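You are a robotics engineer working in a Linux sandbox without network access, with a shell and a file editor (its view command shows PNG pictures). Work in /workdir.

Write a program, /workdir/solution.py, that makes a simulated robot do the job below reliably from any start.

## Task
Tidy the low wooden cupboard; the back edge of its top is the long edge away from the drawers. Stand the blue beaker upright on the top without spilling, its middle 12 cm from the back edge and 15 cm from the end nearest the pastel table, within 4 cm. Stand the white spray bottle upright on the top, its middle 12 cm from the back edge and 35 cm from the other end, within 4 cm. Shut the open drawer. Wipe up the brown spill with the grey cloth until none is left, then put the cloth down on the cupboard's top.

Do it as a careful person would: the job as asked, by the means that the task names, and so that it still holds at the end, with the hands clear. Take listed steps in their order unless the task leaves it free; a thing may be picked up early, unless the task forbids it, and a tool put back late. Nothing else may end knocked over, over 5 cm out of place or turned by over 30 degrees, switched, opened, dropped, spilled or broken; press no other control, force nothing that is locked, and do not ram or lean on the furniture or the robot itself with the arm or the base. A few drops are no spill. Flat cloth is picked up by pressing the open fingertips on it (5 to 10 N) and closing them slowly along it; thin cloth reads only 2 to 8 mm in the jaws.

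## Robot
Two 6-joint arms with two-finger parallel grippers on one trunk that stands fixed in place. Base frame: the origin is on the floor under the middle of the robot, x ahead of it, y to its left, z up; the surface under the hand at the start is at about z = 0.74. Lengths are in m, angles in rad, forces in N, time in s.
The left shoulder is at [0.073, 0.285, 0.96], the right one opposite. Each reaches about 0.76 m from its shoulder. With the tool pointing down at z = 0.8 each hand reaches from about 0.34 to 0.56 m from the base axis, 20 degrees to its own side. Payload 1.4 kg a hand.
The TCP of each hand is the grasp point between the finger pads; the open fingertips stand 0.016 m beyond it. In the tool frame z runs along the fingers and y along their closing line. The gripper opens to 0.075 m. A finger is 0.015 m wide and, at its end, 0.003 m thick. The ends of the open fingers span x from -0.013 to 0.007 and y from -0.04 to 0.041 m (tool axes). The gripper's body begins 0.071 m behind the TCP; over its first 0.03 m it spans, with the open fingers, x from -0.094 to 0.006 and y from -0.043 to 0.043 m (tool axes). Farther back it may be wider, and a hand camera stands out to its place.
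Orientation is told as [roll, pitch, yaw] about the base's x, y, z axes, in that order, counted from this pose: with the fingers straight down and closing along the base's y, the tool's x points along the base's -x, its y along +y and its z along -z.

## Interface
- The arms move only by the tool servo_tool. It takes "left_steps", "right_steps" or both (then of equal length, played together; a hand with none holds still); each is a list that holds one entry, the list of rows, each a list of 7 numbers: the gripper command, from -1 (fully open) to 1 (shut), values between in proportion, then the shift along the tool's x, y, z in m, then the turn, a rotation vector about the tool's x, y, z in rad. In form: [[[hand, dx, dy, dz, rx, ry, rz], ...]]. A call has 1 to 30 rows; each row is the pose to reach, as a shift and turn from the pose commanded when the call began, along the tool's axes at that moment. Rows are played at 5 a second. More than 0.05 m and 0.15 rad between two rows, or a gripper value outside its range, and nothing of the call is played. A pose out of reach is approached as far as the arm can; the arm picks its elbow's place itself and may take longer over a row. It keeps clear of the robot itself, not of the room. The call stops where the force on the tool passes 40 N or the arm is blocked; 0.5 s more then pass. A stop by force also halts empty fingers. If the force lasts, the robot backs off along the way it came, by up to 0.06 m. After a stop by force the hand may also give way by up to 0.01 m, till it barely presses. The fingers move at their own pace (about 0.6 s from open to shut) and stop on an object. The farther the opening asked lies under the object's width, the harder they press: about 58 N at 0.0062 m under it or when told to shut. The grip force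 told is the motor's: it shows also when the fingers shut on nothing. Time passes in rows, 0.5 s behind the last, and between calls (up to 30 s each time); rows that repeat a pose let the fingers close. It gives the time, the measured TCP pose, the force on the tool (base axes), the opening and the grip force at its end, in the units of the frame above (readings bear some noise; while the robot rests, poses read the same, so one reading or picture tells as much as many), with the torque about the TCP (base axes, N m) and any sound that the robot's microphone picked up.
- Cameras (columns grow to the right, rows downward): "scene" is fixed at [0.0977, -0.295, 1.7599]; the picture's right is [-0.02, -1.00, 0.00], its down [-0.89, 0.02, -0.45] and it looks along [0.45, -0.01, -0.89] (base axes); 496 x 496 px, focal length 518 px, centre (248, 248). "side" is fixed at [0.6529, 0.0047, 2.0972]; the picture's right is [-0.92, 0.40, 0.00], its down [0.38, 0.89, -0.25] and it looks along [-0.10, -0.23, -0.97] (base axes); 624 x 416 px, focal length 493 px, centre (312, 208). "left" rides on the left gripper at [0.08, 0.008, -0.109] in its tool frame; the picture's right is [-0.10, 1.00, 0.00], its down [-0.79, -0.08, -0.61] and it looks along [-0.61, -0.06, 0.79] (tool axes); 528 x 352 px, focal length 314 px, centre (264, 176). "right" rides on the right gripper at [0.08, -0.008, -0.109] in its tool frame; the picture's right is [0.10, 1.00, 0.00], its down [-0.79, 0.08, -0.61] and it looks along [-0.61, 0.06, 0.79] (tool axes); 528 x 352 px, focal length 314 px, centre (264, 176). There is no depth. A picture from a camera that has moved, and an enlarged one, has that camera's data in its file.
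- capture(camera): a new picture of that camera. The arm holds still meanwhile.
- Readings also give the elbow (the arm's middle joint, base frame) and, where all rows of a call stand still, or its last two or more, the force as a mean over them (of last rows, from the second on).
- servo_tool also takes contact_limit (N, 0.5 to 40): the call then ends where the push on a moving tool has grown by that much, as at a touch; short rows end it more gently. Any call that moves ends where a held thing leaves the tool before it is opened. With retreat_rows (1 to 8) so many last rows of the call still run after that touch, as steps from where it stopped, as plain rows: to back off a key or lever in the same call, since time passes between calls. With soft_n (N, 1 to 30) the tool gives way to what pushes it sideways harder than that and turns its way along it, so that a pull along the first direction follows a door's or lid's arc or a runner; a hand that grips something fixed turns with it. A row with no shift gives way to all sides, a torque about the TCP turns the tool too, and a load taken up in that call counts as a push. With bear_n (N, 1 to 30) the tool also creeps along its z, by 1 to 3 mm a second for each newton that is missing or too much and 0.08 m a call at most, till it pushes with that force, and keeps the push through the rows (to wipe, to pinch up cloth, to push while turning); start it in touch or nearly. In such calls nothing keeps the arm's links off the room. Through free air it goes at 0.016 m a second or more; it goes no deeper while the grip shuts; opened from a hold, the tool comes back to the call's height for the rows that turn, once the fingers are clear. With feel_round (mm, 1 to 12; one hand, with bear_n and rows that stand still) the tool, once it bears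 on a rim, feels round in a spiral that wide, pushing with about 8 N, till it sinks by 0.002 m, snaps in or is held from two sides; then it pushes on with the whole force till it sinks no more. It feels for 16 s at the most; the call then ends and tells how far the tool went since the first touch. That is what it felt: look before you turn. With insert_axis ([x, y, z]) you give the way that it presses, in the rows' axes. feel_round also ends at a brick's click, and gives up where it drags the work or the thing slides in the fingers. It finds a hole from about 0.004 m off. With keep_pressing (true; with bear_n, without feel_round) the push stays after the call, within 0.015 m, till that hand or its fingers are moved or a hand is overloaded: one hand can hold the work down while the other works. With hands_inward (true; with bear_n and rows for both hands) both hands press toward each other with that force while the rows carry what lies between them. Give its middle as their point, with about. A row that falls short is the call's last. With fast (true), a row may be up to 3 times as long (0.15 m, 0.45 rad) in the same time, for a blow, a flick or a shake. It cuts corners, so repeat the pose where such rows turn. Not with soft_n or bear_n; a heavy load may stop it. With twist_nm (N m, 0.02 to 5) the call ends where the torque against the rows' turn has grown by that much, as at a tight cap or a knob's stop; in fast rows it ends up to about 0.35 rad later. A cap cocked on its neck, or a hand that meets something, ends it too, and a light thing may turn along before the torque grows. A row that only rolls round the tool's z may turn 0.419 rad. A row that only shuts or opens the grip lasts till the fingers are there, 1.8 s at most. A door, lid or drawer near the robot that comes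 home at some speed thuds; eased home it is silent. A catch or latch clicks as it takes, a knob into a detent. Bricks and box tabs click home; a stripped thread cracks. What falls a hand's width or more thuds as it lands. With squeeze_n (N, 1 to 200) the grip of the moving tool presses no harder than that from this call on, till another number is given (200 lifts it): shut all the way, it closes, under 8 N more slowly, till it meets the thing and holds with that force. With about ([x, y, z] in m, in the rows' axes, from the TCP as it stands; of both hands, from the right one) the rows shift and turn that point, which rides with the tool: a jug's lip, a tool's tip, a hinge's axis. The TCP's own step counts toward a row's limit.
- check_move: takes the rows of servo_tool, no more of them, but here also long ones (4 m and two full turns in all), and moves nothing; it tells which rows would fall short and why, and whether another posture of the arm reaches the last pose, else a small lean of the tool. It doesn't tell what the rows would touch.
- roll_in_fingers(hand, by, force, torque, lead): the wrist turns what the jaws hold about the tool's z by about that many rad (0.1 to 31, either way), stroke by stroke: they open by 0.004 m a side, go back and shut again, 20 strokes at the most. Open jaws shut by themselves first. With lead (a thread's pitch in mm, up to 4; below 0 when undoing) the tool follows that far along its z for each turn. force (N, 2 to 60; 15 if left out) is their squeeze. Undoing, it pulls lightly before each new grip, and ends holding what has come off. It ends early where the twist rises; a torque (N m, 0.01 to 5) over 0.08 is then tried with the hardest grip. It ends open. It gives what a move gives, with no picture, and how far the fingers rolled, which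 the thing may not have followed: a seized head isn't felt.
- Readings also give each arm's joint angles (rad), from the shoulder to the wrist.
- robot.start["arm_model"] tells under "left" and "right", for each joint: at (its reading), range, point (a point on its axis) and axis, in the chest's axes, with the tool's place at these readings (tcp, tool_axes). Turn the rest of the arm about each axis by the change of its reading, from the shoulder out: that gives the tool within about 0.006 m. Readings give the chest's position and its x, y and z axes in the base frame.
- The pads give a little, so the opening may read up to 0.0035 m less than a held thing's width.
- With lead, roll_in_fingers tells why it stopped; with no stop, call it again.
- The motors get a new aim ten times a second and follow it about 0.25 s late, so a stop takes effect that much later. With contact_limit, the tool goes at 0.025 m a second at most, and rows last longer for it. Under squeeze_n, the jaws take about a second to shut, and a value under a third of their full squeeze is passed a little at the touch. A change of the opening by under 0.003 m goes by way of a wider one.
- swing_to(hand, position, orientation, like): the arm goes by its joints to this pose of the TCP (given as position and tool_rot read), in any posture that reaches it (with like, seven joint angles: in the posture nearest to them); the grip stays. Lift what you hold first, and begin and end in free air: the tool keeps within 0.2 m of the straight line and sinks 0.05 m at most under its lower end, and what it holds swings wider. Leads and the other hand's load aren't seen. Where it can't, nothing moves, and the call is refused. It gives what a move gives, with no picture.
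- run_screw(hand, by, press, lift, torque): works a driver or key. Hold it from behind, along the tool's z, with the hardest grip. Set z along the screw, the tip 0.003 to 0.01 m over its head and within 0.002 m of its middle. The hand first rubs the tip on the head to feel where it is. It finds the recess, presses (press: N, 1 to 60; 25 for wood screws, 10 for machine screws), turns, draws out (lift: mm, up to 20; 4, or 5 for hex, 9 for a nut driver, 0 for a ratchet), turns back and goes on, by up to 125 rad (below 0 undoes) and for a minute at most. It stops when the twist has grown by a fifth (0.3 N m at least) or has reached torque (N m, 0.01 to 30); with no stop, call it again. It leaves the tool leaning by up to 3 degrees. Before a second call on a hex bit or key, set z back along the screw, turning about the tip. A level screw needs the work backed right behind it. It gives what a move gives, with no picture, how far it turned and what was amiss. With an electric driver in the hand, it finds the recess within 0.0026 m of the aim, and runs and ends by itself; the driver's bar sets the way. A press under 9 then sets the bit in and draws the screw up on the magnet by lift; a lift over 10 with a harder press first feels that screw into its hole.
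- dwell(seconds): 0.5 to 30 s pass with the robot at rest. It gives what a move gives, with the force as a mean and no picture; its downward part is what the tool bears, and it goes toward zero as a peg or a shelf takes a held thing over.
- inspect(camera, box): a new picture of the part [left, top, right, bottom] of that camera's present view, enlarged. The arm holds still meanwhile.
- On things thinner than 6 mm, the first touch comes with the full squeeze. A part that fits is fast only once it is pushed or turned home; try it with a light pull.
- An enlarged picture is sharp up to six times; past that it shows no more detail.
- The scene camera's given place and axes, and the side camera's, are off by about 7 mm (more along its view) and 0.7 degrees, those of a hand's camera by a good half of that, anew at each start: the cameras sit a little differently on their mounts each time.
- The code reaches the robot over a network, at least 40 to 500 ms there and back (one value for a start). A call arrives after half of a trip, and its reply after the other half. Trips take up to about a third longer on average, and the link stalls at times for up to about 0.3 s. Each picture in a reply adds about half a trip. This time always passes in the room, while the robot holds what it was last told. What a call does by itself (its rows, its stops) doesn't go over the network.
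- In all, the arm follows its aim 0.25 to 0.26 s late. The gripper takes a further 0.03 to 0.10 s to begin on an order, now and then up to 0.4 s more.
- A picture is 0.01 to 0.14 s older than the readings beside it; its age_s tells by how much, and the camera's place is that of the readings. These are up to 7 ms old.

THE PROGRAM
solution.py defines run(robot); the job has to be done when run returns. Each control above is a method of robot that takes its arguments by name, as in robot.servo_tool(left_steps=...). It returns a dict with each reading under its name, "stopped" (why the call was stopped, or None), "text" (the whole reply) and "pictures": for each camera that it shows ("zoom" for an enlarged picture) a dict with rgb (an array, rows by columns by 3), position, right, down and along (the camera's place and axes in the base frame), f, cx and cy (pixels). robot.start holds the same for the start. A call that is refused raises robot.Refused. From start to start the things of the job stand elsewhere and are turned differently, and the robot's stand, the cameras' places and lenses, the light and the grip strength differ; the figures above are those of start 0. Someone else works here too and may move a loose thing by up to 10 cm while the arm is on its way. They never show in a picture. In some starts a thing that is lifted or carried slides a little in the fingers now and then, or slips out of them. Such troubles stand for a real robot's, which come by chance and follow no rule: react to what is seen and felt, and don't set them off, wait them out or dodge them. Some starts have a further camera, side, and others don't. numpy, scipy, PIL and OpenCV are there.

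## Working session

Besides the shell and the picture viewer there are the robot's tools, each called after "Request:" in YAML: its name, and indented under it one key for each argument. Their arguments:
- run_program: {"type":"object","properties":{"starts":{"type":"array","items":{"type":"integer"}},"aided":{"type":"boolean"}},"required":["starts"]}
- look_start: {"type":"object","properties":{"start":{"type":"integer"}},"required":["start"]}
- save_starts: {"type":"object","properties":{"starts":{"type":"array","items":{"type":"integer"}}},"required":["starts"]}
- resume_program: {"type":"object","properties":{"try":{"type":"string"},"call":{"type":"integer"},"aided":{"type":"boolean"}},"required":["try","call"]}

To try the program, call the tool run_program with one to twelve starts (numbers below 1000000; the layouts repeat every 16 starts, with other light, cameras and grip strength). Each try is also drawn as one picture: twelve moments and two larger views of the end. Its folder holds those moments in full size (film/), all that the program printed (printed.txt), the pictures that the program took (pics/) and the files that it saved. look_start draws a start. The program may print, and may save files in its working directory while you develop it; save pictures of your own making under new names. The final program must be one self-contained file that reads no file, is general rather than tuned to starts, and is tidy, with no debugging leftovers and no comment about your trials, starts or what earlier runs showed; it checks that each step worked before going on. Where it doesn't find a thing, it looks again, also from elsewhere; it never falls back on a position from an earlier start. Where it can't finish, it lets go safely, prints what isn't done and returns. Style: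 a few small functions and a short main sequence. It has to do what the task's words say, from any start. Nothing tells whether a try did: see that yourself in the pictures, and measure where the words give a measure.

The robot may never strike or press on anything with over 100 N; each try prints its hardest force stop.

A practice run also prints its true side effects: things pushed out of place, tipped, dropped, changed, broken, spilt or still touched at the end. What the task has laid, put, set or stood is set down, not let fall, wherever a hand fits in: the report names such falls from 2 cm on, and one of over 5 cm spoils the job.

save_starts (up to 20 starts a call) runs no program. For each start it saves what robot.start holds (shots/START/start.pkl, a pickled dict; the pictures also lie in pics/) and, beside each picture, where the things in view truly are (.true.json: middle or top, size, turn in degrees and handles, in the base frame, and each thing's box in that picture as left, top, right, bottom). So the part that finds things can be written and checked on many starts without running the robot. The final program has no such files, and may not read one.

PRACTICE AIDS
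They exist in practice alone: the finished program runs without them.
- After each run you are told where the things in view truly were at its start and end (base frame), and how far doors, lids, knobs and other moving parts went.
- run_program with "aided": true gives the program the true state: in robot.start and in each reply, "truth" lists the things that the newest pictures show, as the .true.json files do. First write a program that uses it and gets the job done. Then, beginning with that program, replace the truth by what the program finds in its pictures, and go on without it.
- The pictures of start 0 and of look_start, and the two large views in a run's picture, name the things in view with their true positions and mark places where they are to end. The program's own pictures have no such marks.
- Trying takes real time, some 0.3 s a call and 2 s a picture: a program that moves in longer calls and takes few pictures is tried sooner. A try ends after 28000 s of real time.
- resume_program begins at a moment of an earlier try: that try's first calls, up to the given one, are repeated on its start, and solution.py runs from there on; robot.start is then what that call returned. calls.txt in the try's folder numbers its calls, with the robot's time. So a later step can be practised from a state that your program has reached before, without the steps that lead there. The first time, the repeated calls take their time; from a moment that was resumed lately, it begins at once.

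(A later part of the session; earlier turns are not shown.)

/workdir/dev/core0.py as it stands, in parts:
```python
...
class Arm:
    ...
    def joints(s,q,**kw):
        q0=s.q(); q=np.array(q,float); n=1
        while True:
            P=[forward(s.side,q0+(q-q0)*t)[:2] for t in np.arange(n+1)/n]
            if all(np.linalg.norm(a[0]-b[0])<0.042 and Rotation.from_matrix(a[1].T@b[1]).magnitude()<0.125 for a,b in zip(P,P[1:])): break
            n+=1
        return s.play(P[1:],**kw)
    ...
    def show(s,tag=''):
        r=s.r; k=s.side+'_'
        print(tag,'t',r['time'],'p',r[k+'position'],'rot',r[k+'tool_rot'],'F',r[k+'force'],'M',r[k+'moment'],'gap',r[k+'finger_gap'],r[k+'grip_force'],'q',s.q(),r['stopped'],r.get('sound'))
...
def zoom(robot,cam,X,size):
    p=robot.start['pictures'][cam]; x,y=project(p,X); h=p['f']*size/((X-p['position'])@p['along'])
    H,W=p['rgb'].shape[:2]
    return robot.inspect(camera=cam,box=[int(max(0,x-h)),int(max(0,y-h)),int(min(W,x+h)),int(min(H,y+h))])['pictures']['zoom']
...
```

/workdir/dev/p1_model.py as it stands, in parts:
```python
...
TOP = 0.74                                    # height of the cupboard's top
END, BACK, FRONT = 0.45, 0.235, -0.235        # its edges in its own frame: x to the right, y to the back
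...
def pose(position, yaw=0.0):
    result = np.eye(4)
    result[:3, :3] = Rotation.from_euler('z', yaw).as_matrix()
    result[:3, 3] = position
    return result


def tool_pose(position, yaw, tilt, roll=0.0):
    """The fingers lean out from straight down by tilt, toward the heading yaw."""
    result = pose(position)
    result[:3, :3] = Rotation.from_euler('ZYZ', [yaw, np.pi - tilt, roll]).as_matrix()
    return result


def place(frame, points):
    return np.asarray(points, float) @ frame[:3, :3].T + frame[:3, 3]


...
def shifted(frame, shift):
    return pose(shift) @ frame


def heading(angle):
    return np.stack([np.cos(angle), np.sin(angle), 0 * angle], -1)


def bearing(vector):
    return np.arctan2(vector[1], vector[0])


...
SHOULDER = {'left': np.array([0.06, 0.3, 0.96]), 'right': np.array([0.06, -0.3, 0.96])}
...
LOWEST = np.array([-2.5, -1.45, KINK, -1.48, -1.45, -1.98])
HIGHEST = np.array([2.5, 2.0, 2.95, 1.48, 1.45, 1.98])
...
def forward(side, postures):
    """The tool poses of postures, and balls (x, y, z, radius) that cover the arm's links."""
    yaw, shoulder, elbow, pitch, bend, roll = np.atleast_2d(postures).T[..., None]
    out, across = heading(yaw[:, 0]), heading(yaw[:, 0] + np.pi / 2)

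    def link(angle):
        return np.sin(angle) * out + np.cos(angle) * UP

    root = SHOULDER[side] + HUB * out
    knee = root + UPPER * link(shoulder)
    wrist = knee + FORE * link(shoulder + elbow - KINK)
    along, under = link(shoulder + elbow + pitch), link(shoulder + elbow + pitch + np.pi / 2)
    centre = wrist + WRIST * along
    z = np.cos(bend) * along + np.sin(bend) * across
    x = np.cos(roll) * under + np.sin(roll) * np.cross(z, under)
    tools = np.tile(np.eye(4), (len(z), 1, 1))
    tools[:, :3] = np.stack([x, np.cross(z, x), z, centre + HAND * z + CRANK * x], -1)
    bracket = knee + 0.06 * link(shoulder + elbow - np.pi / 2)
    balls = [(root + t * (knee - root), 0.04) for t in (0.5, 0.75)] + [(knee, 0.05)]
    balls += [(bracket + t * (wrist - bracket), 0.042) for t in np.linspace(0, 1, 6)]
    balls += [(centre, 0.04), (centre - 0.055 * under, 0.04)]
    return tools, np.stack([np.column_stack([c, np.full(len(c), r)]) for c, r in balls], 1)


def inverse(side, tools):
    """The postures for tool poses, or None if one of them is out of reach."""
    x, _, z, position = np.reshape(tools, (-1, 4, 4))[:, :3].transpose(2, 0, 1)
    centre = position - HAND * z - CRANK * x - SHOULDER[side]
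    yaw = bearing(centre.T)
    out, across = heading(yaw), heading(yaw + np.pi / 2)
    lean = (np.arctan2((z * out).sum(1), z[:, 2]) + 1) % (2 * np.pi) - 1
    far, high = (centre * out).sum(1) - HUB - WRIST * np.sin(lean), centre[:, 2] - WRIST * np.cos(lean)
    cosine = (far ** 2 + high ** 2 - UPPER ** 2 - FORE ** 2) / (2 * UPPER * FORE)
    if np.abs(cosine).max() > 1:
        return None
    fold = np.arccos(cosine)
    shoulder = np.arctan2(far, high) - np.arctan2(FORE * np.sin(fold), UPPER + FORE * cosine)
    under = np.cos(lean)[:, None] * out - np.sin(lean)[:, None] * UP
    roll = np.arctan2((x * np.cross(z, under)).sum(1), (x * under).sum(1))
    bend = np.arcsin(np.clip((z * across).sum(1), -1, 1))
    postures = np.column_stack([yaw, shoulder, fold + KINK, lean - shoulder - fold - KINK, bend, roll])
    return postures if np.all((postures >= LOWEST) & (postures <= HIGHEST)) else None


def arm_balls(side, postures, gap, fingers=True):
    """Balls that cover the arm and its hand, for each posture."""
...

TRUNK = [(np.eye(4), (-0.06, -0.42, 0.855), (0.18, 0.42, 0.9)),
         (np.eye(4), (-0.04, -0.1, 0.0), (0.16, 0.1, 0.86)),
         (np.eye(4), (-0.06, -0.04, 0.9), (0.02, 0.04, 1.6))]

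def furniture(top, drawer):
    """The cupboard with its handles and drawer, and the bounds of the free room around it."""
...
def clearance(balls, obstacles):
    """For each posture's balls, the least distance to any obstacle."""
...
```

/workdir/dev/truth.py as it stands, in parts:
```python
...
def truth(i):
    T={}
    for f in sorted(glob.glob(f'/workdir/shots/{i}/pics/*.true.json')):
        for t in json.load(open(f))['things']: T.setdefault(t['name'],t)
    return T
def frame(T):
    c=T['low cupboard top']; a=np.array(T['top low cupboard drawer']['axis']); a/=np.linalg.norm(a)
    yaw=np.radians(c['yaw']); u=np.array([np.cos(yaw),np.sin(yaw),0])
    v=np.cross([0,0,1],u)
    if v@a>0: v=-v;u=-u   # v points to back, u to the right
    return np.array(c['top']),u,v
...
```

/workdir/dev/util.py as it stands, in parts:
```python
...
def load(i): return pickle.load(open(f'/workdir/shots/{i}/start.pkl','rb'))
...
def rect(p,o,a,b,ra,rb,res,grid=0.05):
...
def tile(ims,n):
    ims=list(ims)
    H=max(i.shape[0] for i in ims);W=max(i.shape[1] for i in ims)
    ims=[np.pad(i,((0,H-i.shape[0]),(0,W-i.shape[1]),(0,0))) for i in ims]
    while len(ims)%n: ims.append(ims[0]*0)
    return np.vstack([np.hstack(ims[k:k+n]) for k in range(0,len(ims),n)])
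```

```bash
cd /workdir/dev; cat > exp4.py <<'E'
def run(robot):
    L=Arm(robot,'left'); R=Arm(robot,'right'); log=[]
    R.joints([-0.3,-0.5,1.8,1.0,0,0])
    for q in ([0.3,0.3,1.5,0.5,0,0],[0.3,1.45,0.3,-0.5,0,0]):
        L.joints(q); L.joints(q); L.show()
        for X,s in(([0.16,0.33,0.97],0.16),([0.36,0.4,1.0],0.35)):
            log.append((zoom(robot,'side',np.array(X),s),L.q()))
    pickle.dump(log,open('log.pkl','wb'))
E
cat core0.py exp4.py > ../solution.py
```

```text
(no output)
```

Request:
run_program:
  starts: [1]
  aided: true

```text
start 1: the program ran to its end; ended at 11 s after 9 calls; force stops 0; side effects: none; picture: runs/007_start1/film.png
truly, at the start (base frame, m): water beaker middle [0.697, 0.473, 0.805], turned 16.0 degrees; low cupboard top top [0.506, 0.435, 0.74], turned -45.0 degrees; cleaning spray middle [0.355, 0.828, 0.875], turned -115.0 degrees; top low cupboard drawer middle [0.371, 0.301, 0.355], slid to 0.1 (shut 0.0, open 0.365); dusting rag middle [0.243, 0.566, 0.743]; sponge middle [0.595, 0.241, 0.756]; left low cupboard door middle [0.181, 0.425, 0.61], turned to 0.0 degrees (shut 0.0, open 108.0); right low cupboard door middle [0.496, 0.11, 0.61], turned to 0.0 degrees (shut 0.0, open 108.0)
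truly, at the end (base frame, m): water beaker middle [0.697, 0.473, 0.805], turned 16.0 degrees; low cupboard top top [0.506, 0.435, 0.74], turned -45.0 degrees; cleaning spray middle [0.355, 0.828, 0.875], turned -115.0 degrees; top low cupboard drawer middle [0.371, 0.301, 0.355], slid to 0.1 (shut 0.0, open 0.365); dusting rag middle [0.243, 0.566, 0.743]
truly, parts that move: top low cupboard drawer slides from 0 (shut) to 365 (open) mm: 100 at the start, 100 to 100 on the way, 100 at the end; left low cupboard door turns from 0 (shut) to 108 (open) degrees: 0 at the start, 0 to 0 on the way, 0 at the end; right low cupboard door turns from 0 (shut) to 108 (open) degrees: 0 at the start, 0 to 0 on the way, 0 at the end
 t 6.4 p [0.5395, 0.4487, 1.0233] rot [0.0, -0.845, 0.3] F [-7.6, -2.8, -3.6] M [0.04, -0.05, 0.06] gap 0.0749 0.0 q [ 0.3     0.305   1.491   0.501   0.0002 -0.    ] None None
 t 10.8 p [0.8012, 0.5313, 1.0366] rot [-3.133, -1.25, -2.847] F [-0.4, 0.0, -2.8] M [-0.04, 0.16, 0.0] gap 0.0749 0.0 q [ 0.302   1.491   0.234  -0.473   0.0032 -0.002 ] None None
```

```bash
cd /workdir/dev; python3 - <<'E'
from util import *
import glob, p1_model as M
g=lambda im:(255*(im/255.)**0.55).astype(np.uint8)
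log=pickle.load(open(sorted(glob.glob('../runs/*'))[-1]+'/log.pkl','rb'))
ims=[]
for k,ra,rb,res in((2,(-.08,.3),(0.82,1.1),0.0005),(3,(-.08,.68),(0.72,1.28),0.001),(1,(-.08,.68),(0.82,1.38),0.001)):
    p,q=log[k]; a=M.heading(q[0]); o=np.array([0.06,0.3,0])
    im=g(rect(p,o,a,[0,0,1],ra,rb,res,grid=0.02))
    for b in M.arm_balls('left',q,0.075)[0]:
        cv2.circle(im,(int(((b[:3]-o)@a-ra[0])/res),int((rb[1]-b[2])/res)),int(b[3]/res),(0,0,255),1)
    ims.append(im)
ims.append(g(log[2][0]['rgb'][:,:,::-1]))
cv2.imwrite('v.png',tile(ims,2))
E
```

```text
(no output)
```

View /workdir/dev/v.png

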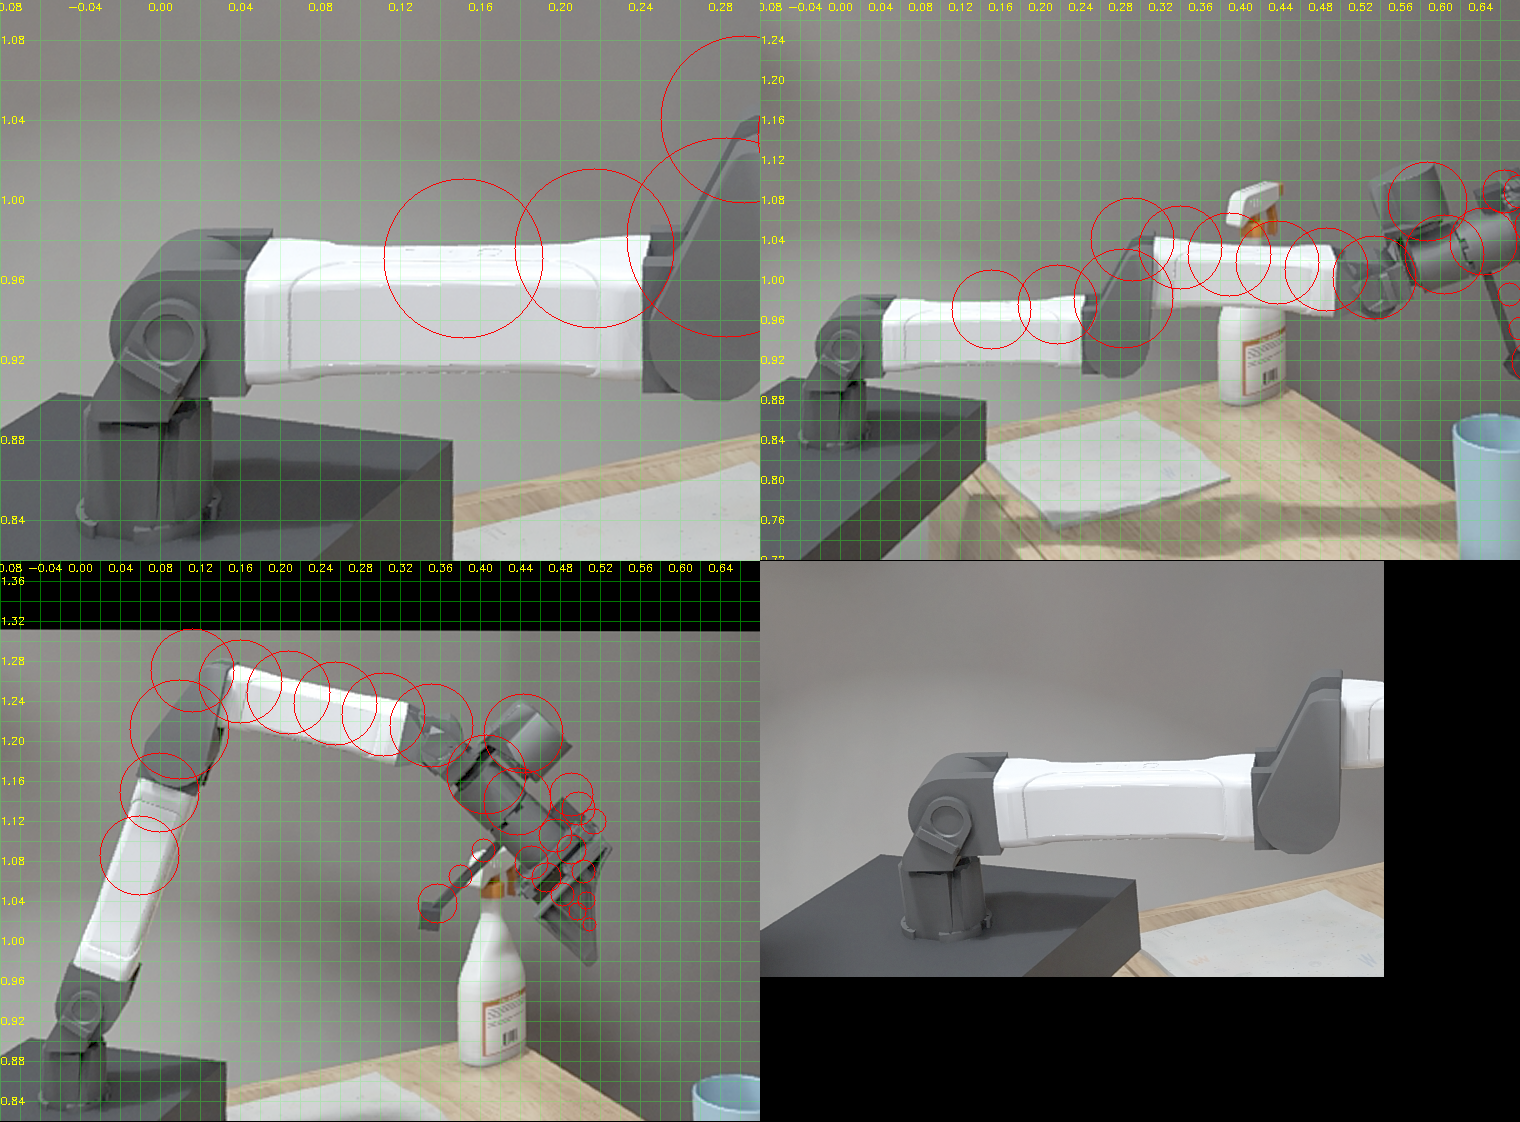

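```bash
cd /workdir/dev; python3 - <<'E'
from util import *
ims=[]
g=lambda im:(255*(im/255.)**0.6).astype(np.uint8)
for i,c in((4,'side'),(0,'side'),(12,'scene'),(26,'scene'),(9,'side')):
    ims.append(g(rect(load(i)['pictures'][c],[0,0,0.853],[1,0,0],[0,1,0],(-.2,.3),(-.55,.55),0.002)))
cv2.imwrite('v.png',tile(ims,5))
E
sed -i 's/(-0.06, -0.42, 0.855), (0.18, 0.42, 0.9))/(-0.06, -0.42, 0.805), (0.18, 0.42, 0.855))/; s/(0.16, 0.1, 0.86))/(0.16, 0.1, 0.81))/; s/(-0.06, -0.04, 0.9)/(-0.06, -0.04, 0.85)/; s/(knee - root), 0.04)/(knee - root), 0.035)/' p1_model.py; time python3 feas.py
```

```text
2.220446049250313e-16
1.1102230246251565e-16
0 730
   0.019 left -0.2 [ 15.  40. -90.] [-0.652   1.9819  0.8729 -0.4072  0.0824 -1.6694] [-0.5755  1.8588  1.6912 -1.1059  0.0333 -1.6105]
   0.015 left -0.2 [-15.  40.  90.] [-0.7077  1.9719  0.8928 -0.3925 -0.2158  1.8351] [-0.6623  1.8537  1.7056 -1.0788 -0.2437  1.8717]
   0.012 left -0.25 [ 30.  40. -90.] [-0.6132  1.9927  0.8324 -0.3507  0.2231 -1.8446] [-0.5164  1.8525  1.6751 -1.068   0.1626 -1.7676]
   0.01 left -0.25 [ 30.  40. -60.] [-0.6126  1.9808  0.7649 -0.2714  0.2228 -1.3205] [-0.5213  1.7906  1.6819 -1.0124  0.1657 -1.2478]
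   0.002 left -0.1 [-30.  40.  90.] [-0.8629  1.974   0.879  -0.3594 -0.281   1.922 ] [-0.9079  1.8523  1.7023 -1.0708 -0.2537  1.8849]
1 751
   0.003 left 0.15 [-30.  50.  30.] [-0.5712  1.8166  1.4985 -0.8493  0.6026 -0.0918] [-1.0447  1.7783  1.4342 -0.3727  0.8322 -0.6487]
   0.002 left 0.2 [-45.  50.  30.] [-0.5475  1.8485  1.3835 -0.8845  0.4102  0.1501] [-0.9919  1.8137  1.3885 -0.6384  0.6961 -0.2534]
   0.0 left 0.15 [-45.  50.  30.] [-0.5102  1.8408  1.588  -1.0922  0.3834  0.1783] [-1.0246  1.7944  1.601  -0.8081  0.7137 -0.2897]
   -0.001 left 0.1 [ 0. 30. 90.] [-0.5386  1.7683  1.2652 -0.032   0.5062  0.2831] [-0.971   1.7891  1.1834  0.2753  0.5137 -0.2135]
   -0.011 left -0.4 [-45.  40. -90.] [ 1.9369  1.8256  1.2841  0.3236 -0.6437  0.464 ] [ 2.4542  1.8544  1.2778  0.5847 -0.4201  1.0094]
2 738
   0.005 left -0.15 [-15.  40.  60.] [-0.5991  1.9786  0.7646 -0.2491 -0.2822  1.4   ] [-0.5006  1.7793  1.6812 -0.9409 -0.3406  1.4833]
   0.005 left -0.1 [ 15.  40. -60.] [-0.6606  1.9616  0.8244 -0.3379  0.0879 -1.1524] [-0.593   1.7964  1.7045 -1.0562  0.0446 -1.1004]
   -0.002 left -0.15 [ 30.  40. -60.] [-0.613   1.9774  0.7736 -0.2767  0.223  -1.3208] [-0.5216  1.7909  1.6846 -1.0153  0.1659 -1.2481]
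   -0.006 left -0.1 [  0.  50. -30.] [-0.6334  1.9976  0.8452 -0.5682 -0.1162 -0.4255] [-0.5495  1.8637  1.6763 -1.2573 -0.18   -0.3703]
   -0.019 left -0.1 [ 15.  40. -30.] [-0.6911  1.9637  0.7485 -0.2619  0.1074 -0.6524] [-0.6423  1.7516  1.7032 -1.0079  0.0762 -0.6147]
4 746
   -0.005 right -0.15 [ 45.  50. -30.] [ 0.3271  1.7915  1.4704 -0.6055 -0.7574  0.3926] [ 0.6945  1.9419  0.8134  0.2785 -0.8678  0.9064]
   -0.009 right -0.1 [  45.   40. -180.] [ 0.474   1.9029  1.5812 -0.5942 -0.6584 -1.9686] [ 0.8756  1.9889  0.9479  0.2801 -0.6947 -1.4533]
   -0.011 right -0.15 [45. 60.  0.] [ 0.3554  1.8729  1.5162 -0.873  -0.9062  0.8285] [ 0.7413  1.9591  0.888   0.2183 -1.0455  1.4828]
   -0.011 right -0.15 [ 45.  40. -30.] [ 0.2585  1.7213  1.4797 -0.4587 -0.5891  0.3977] [ 0.6308  1.856   0.926   0.2311 -0.6882  0.8466]
   -0.021 right -0.1 [ 45.  40. -30.] [ 0.3001  1.7028  1.6854 -0.6197 -0.6048  0.4443] [ 0.7073  1.7668  1.1979  0.1115 -0.6956  0.9454]
8 726
   -0.005 right -0.1 [ 30.  40. -60.] [ 0.5983  1.8372  1.1396 -0.336  -0.5089 -0.3199] [ 0.9907  1.8466  1.0471 -0.0089 -0.6567  0.1174]
   -0.008 right -0.15 [ 45.  50. -30.] [ 0.5776  1.9024  1.1115 -0.6569 -0.4315 -0.1269] [ 0.9687  1.8776  1.1071 -0.4368 -0.6833  0.2284]
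   -0.011 right -0.15 [ 45.  40. -30.] [ 0.5435  1.8522  1.0389 -0.3723 -0.3389 -0.0901] [ 0.9162  1.8267  1.0704 -0.2277 -0.5351  0.2609]
   -0.012 right -0.1 [15. 50.  0.] [ 0.5969  1.8284  1.195  -0.3603 -0.761   0.926 ] [ 1.0007  1.8586  1.0147  0.2129 -0.8714  1.4985]
   -0.019 right -0.1 [30. 50.  0.] [ 0.5542  1.8189  1.3586 -0.7207 -0.592   0.5995] [ 0.9869  1.788   1.3228 -0.33   -0.8134  1.0919]
10 751
   0.003 right -0.15 [ 30.  50. -30.] [ 0.5712  1.8166  1.4985 -0.8493 -0.6026  0.0918] [ 1.0447  1.7783  1.4342 -0.3727 -0.8322  0.6487]
   0.002 right -0.2 [ 45.  50. -30.] [ 0.5475  1.8485  1.3835 -0.8845 -0.4102 -0.1501] [ 0.9919  1.8137  1.3885 -0.6384 -0.6961  0.2534]
   0.0 right -0.15 [ 45.  50. -30.] [ 0.5102  1.8408  1.588  -1.0922 -0.3834 -0.1783] [ 1.0246  1.7944  1.601  -0.8081 -0.7137  0.2897]
   -0.002 right -0.1 [  0.  30. -90.] [ 0.5386  1.7683  1.2652 -0.032  -0.5062 -0.2831] [ 0.971   1.7891  1.1834  0.2753 -0.5137  0.2135]
   -0.011 right 0.4 [45. 40. 90.] [-1.9369  1.8256  1.2841  0.3236  0.6437 -0.464 ] [-2.4542  1.8544  1.2778  0.5847  0.4201 -1.0094]
real	1m10.267s
user	1m10.284s
sys	0m0.076s
```

View /workdir/dev/v.png

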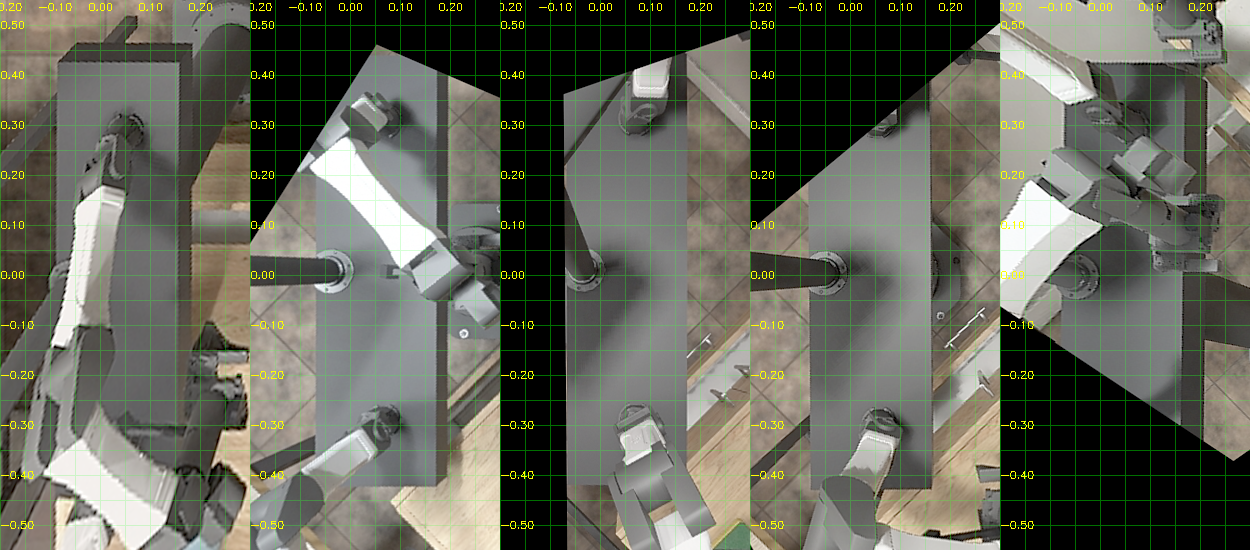

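```bash
cd /workdir/dev; python3 - <<'E'
import re
s=open('p1_model.py').read()
s=s.replace('''    """The postures for tool poses, or None if one of them is out of reach."""''','''    """The postures for tool poses; NaN for those out of reach."""''')
s=s.replace('''    if np.abs(cosine).max() > 1:
        return None
    fold = np.arccos(cosine)
''','''    fold = np.arccos(np.clip(cosine, -1, 1))
''')
s=s.replace('''    return postures if np.all((postures >= LOWEST) & (postures <= HIGHEST)) else None''','''    postures[(cosine > 1) | ((postures < LOWEST) | (postures > HIGHEST)).any(1)] = np.nan
    return postures''')
s=s.replace("(-0.06, -0.42, 0.805), (0.18, 0.42, 0.855)","(-0.08, -0.425, 0.805), (0.17, 0.425, 0.855)").replace("(-0.04, -0.1, 0.0), (0.16, 0.1, 0.81)","(-0.09, -0.09, 0.0), (0.09, 0.09, 0.81)").replace("(-0.06, -0.04, 0.85), (0.02, 0.04, 1.6)","(-0.075, -0.04, 0.85), (0.005, 0.04, 1.6)")
s=s.replace('''    result = pose(position)
    result[:3, :3] = Rotation.from_euler('ZYZ', [yaw, np.pi - tilt, roll]).as_matrix()
    return result''','''    angles = np.stack(np.broadcast_arrays(yaw, np.pi - tilt, roll), -1)
    result = np.tile(np.eye(4), angles.shape[:-1] + (1, 1))
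    result[..., :3, :3] = Rotation.from_euler('ZYZ', angles).as_matrix()
    result[..., :3, 3] = position
    return result''')
open('p1_model.py','w').write(s)
E
cat > feas.py <<'E'
from p1_model import *
import p1_model as M
from truth import truth,frame
np.set_printoptions(precision=3,suppress=True,linewidth=200)
def top_of(i):
    o,u,v=frame(truth(i)); return pose(o-0.008*v,bearing(u))
if __name__=='__main__':
  rng=np.random.default_rng(0)
  for i in (0,1,2,4,8,10):
    top=top_of(i); yaw0=bearing(top[:3,1]); print(i)
    for side,gap in itertools.product(SHOULDER,(0,0.075)):
      N=200000
      P=rng.uniform([-.42,0.44,-1.4,0.3,-np.pi],[.42,0.46,1.4,1.5,np.pi],(N,5))
      T=tool_pose(np.zeros(3),yaw0+P[:,2],P[:,3],P[:,4])
      tip=place(top,np.column_stack([P[:,0],np.full(N,FRONT),P[:,1]-TOP]))
      T[:,:3,3]=tip-0.016*T[:,:3,2]-gap/2*T[:,:3,1]*np.sign(T[:,:3,1]@top[:3,1])[:,None]
      Q=[inverse(side,shifted(T,-d*top[:3,1])) for d in (-0.015,0,0.05,0.1,0.14)]
      ok=np.isfinite(np.sum(Q,(0,2))); P=P[ok]; Q=[q[ok] for q in Q]
      if not len(P): continue
      C=np.array([clearance(arm_balls(side,q,gap,False),furniture(top,d)+TRUNK) for q,d in zip(Q[1:],(0,0.05,0.1,0.1))])
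      c=C.min(0)
      for k in np.argsort(-c)[:2]: print('  ',side,gap,len(P),C[:,k],P[k,:2],np.degrees(P[k,2:]).round(),Q[0][k],Q[-1][k],'end only',C[0].max().round(3))
E
time python3 feas.py
```

```text
0
   left 0 3892 [0.026 0.033 0.034 0.031] [-0.199  0.46 ] [ 12.  48. -85.] [-0.644  1.937  1.033 -0.663  0.053 -1.531] [-0.563  1.879  1.73  -1.303 -0.007 -1.477] end only 0.026
   left 0 3892 [0.026 0.035 0.038 0.037] [-0.222  0.459] [-25.  53.  58.] [-0.577  1.945  0.984 -0.613 -0.499  1.421] [-0.462  1.849  1.712 -1.198 -0.581  1.514] end only 0.026
   left 0.075 5888 [0.021 0.028 0.027 0.023] [-0.201  0.459] [ 30.  51. -48.] [-0.717  1.955  1.075 -0.728  0.342 -1.133] [-0.674  1.934  1.728 -1.37   0.311 -1.103] end only 0.021
   left 0.075 5888 [0.021 0.03  0.032 0.031] [-0.238  0.456] [-25.  47.  68.] [-0.553  1.984  0.972 -0.508 -0.465  1.688] [-0.418  1.901  1.675 -1.069 -0.549  1.809] end only 0.021
   right 0 21338 [0.005 0.026 0.02  0.005] [-0.175  0.456] [ 43.  47. -35.] [ 0.692  1.77   1.346 -0.649 -0.505 -0.065] [ 1.081  1.776  1.21  -0.285 -0.714  0.337] end only 0.026
   right 0 21338 [0.003 0.025 0.022 0.006] [-0.179  0.455] [ 45.  46. -37.] [ 0.685  1.77   1.332 -0.631 -0.468 -0.127] [ 1.072  1.776  1.206 -0.299 -0.677  0.261] end only 0.026
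   right 0.075 19300 [0.002 0.03  0.019 0.001] [-0.131  0.457] [ 39.  36. -42.] [ 0.736  1.727  1.378 -0.414 -0.446 -0.005] [ 1.128  1.764  1.174 -0.035 -0.58   0.42 ] end only 0.015
   right 0.075 19300 [0.    0.025 0.027 0.001] [-0.105  0.457] [ 35.  29. -54.] [ 0.722  1.694  1.43  -0.316 -0.392 -0.109] [ 1.127  1.73   1.239  0.027 -0.49   0.327] end only 0.015
1
   left 0 25687 [0.014 0.033 0.033 0.021] [0.141 0.454] [-23.  45.  53.] [-0.595  1.742  1.484 -0.599  0.625  0.124] [-1.031  1.733  1.377 -0.129  0.774 -0.416] end only 0.031
   left 0 25687 [0.013 0.03  0.031 0.023] [0.102 0.451] [-16.  40.  67.] [-0.571  1.721  1.54  -0.5    0.597  0.216] [-1.031  1.719  1.431 -0.043  0.695 -0.349] end only 0.031
   left 0.075 22320 [0.007 0.033 0.026 0.008] [0.167 0.457] [-32.  34.  67.] [-0.638  1.764  1.344 -0.376  0.441  0.388] [-1.047  1.779  1.223 -0.053  0.564 -0.058] end only 0.024
   left 0.075 22320 [0.006 0.025 0.025 0.008] [0.155 0.448] [-31.  35.  53.] [-0.623  1.777  1.342 -0.403  0.459  0.151] [-1.036  1.786  1.233 -0.074  0.588 -0.303] end only 0.024
2
   left 0 4169 [0.024 0.035 0.04  0.041] [-0.209  0.46 ] [-13.  53.  63.] [-0.449  1.988  0.878 -0.574 -0.437  1.454] [-0.277  1.847  1.641 -1.133 -0.562  1.588] end only 0.024
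   left 0 4169 [0.024 0.036 0.037 0.038] [-0.177  0.456] [-4. 45. 86.] [-0.581  1.949  0.945 -0.524 -0.197  1.691] [-0.471  1.84   1.701 -1.151 -0.273  1.773] end only 0.024
   left 0.075 6084 [0.022 0.028 0.029 0.027] [-0.122  0.46 ] [ 15.  47. -65.] [-0.58   1.974  1.027 -0.682  0.042 -1.179] [-0.458  1.93   1.693 -1.305 -0.048 -1.096] end only 0.022
   left 0.075 6084 [0.022 0.031 0.034 0.034] [-0.165  0.46 ] [ 12.  44. -76.] [-0.471  1.994  0.929 -0.55  -0.076 -1.245] [-0.299  1.897  1.644 -1.151 -0.194 -1.12 ] end only 0.022
   right 0 21142 [ 0.001  0.014  0.013 -0.008] [-0.129  0.459] [ 48.  46. -34.] [ 0.688  1.826  1.076 -0.452 -0.444 -0.114] [ 1.037  1.855  0.932 -0.161 -0.644  0.222] end only 0.025
   right 0 21142 [-0.009  0.012  0.018 -0.002] [-0.132  0.456] [ 50.  44. -27.] [ 0.665  1.826  1.058 -0.42  -0.39  -0.028] [ 1.013  1.846  0.949 -0.176 -0.589  0.298] end only 0.025
   right 0.075 18989 [-0.006  0.008  0.018 -0.   ] [-0.105  0.458] [ 58.  36. -32.] [ 0.7    1.776  1.164 -0.374 -0.267 -0.168] [ 1.057  1.81   1.021 -0.149 -0.445  0.164] end only 0.018
   right 0.075 18989 [-0.007  0.008  0.01  -0.008] [-0.112  0.456] [ 58.  46. -15.] [ 0.705  1.815  1.197 -0.614 -0.342  0.089] [ 1.069  1.835  1.067 -0.361 -0.571  0.407] end only 0.018
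4
   left 0 59 [-0.053 -0.044 -0.044 -0.047] [0.193 0.459] [  2.  49. -16.] [-1.454  1.995  0.675 -0.376 -0.066 -0.221] [-1.399  1.751  1.661 -1.115 -0.107 -0.185] end only -0.048
   left 0 59 [-0.054 -0.043 -0.044 -0.05 ] [0.189 0.459] [-16.  46.  51.] [-1.464  1.984  0.715 -0.325 -0.279  1.163] [-1.412  1.758  1.67  -1.042 -0.315  1.202] end only -0.048
   left 0.075 307 [-0.049 -0.049 -0.049 -0.048] [0.219 0.456] [17. 46. -0.] [-1.512  1.974  0.695 -0.317  0.17  -0.171] [-1.485  1.732  1.68  -1.063  0.15  -0.152] end only -0.045
   left 0.075 307 [-0.05  -0.046 -0.045 -0.047] [0.199 0.457] [-14.  49.  -8.] [-1.495  1.966  0.734 -0.397 -0.237  0.066] [-1.459  1.744  1.685 -1.118 -0.264  0.091] end only -0.045
   right 0 26742 [0.005 0.025 0.03  0.016] [-0.111  0.453] [ 25.  40. -53.] [ 0.324  1.7    1.397 -0.053 -0.686  0.498] [ 0.668  1.993  0.55   0.782 -0.671  0.941] end only 0.021
   right 0 26742 [0.004 0.018 0.018 0.009] [-0.148  0.449] [ 52.  61. -47.] [ 0.408  1.905  1.464 -0.932 -0.872 -0.081] [ 0.764  1.984  0.867  0.045 -1.041  0.473] end only 0.021
   right 0.075 24680 [0.006 0.022 0.022 0.008] [-0.118  0.449] [ 47.  43. -49.] [ 0.424  1.787  1.458 -0.447 -0.672  0.195] [ 0.763  1.988  0.708  0.388 -0.741  0.633] end only 0.018
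   right 0.075 24680 [0.006 0.01  0.01  0.006] [-0.122  0.444] [ 55.  56. -25.] [ 0.453  1.89   1.503 -0.876 -0.819  0.36 ] [ 0.805  1.975  0.889  0.06  -0.968  0.876] end only 0.018
8
   right 0 23771 [0.007 0.022 0.026 0.016] [-0.14   0.458] [ 46.  52. -32.] [ 0.577  1.824  1.283 -0.785 -0.428 -0.187] [ 0.97   1.796  1.283 -0.57  -0.692  0.16 ] end only 0.028
   right 0 23771 [0.005 0.03  0.019 0.003] [-0.174  0.458] [ 38.  45. -39.] [ 0.605  1.888  0.89  -0.28  -0.494 -0.108] [ 0.945  1.89   0.836 -0.032 -0.673  0.241] end only 0.028
   right 0.075 21229 [0.003 0.026 0.024 0.004] [-0.126  0.453] [ 42.  36. -43.] [ 0.625  1.824  1.093 -0.294 -0.376 -0.183] [ 0.99   1.837  1.011 -0.061 -0.532  0.186] end only 0.026
   right 0.075 21229 [0.002 0.026 0.022 0.004] [-0.12   0.456] [ 52.  41. -50.] [ 0.623  1.817  1.308 -0.641 -0.321 -0.485] [ 1.024  1.81   1.252 -0.42  -0.543 -0.115] end only 0.026
10
   right 0 25655 [0.015 0.031 0.038 0.022] [-0.098  0.459] [ 14.  40. -70.] [ 0.58   1.694  1.558 -0.461 -0.626 -0.212] [ 1.038  1.7    1.431  0.023 -0.706  0.364] end only 0.029
   right 0 25655 [0.013 0.032 0.032 0.015] [-0.202  0.456] [ 31.  47. -44.] [ 0.607  1.787  1.293 -0.562 -0.585 -0.121] [ 1.     1.779  1.213 -0.189 -0.771  0.326] end only 0.029
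   right 0.075 21832 [0.008 0.037 0.032 0.015] [-0.116  0.46 ] [ 18.  30. -82.] [ 0.628  1.721  1.468 -0.309 -0.465 -0.406] [ 1.07   1.74   1.332  0.049 -0.529  0.092] end only 0.023
   right 0.075 21832 [0.009 0.03  0.024 0.007] [-0.144  0.454] [ 30.  37. -60.] [ 0.637  1.767  1.421 -0.481 -0.485 -0.261] [ 1.066  1.774  1.296 -0.107 -0.617  0.22 ] end only 0.023
real	2m29.841s
user	2m26.321s
sys	0m4.704s
```

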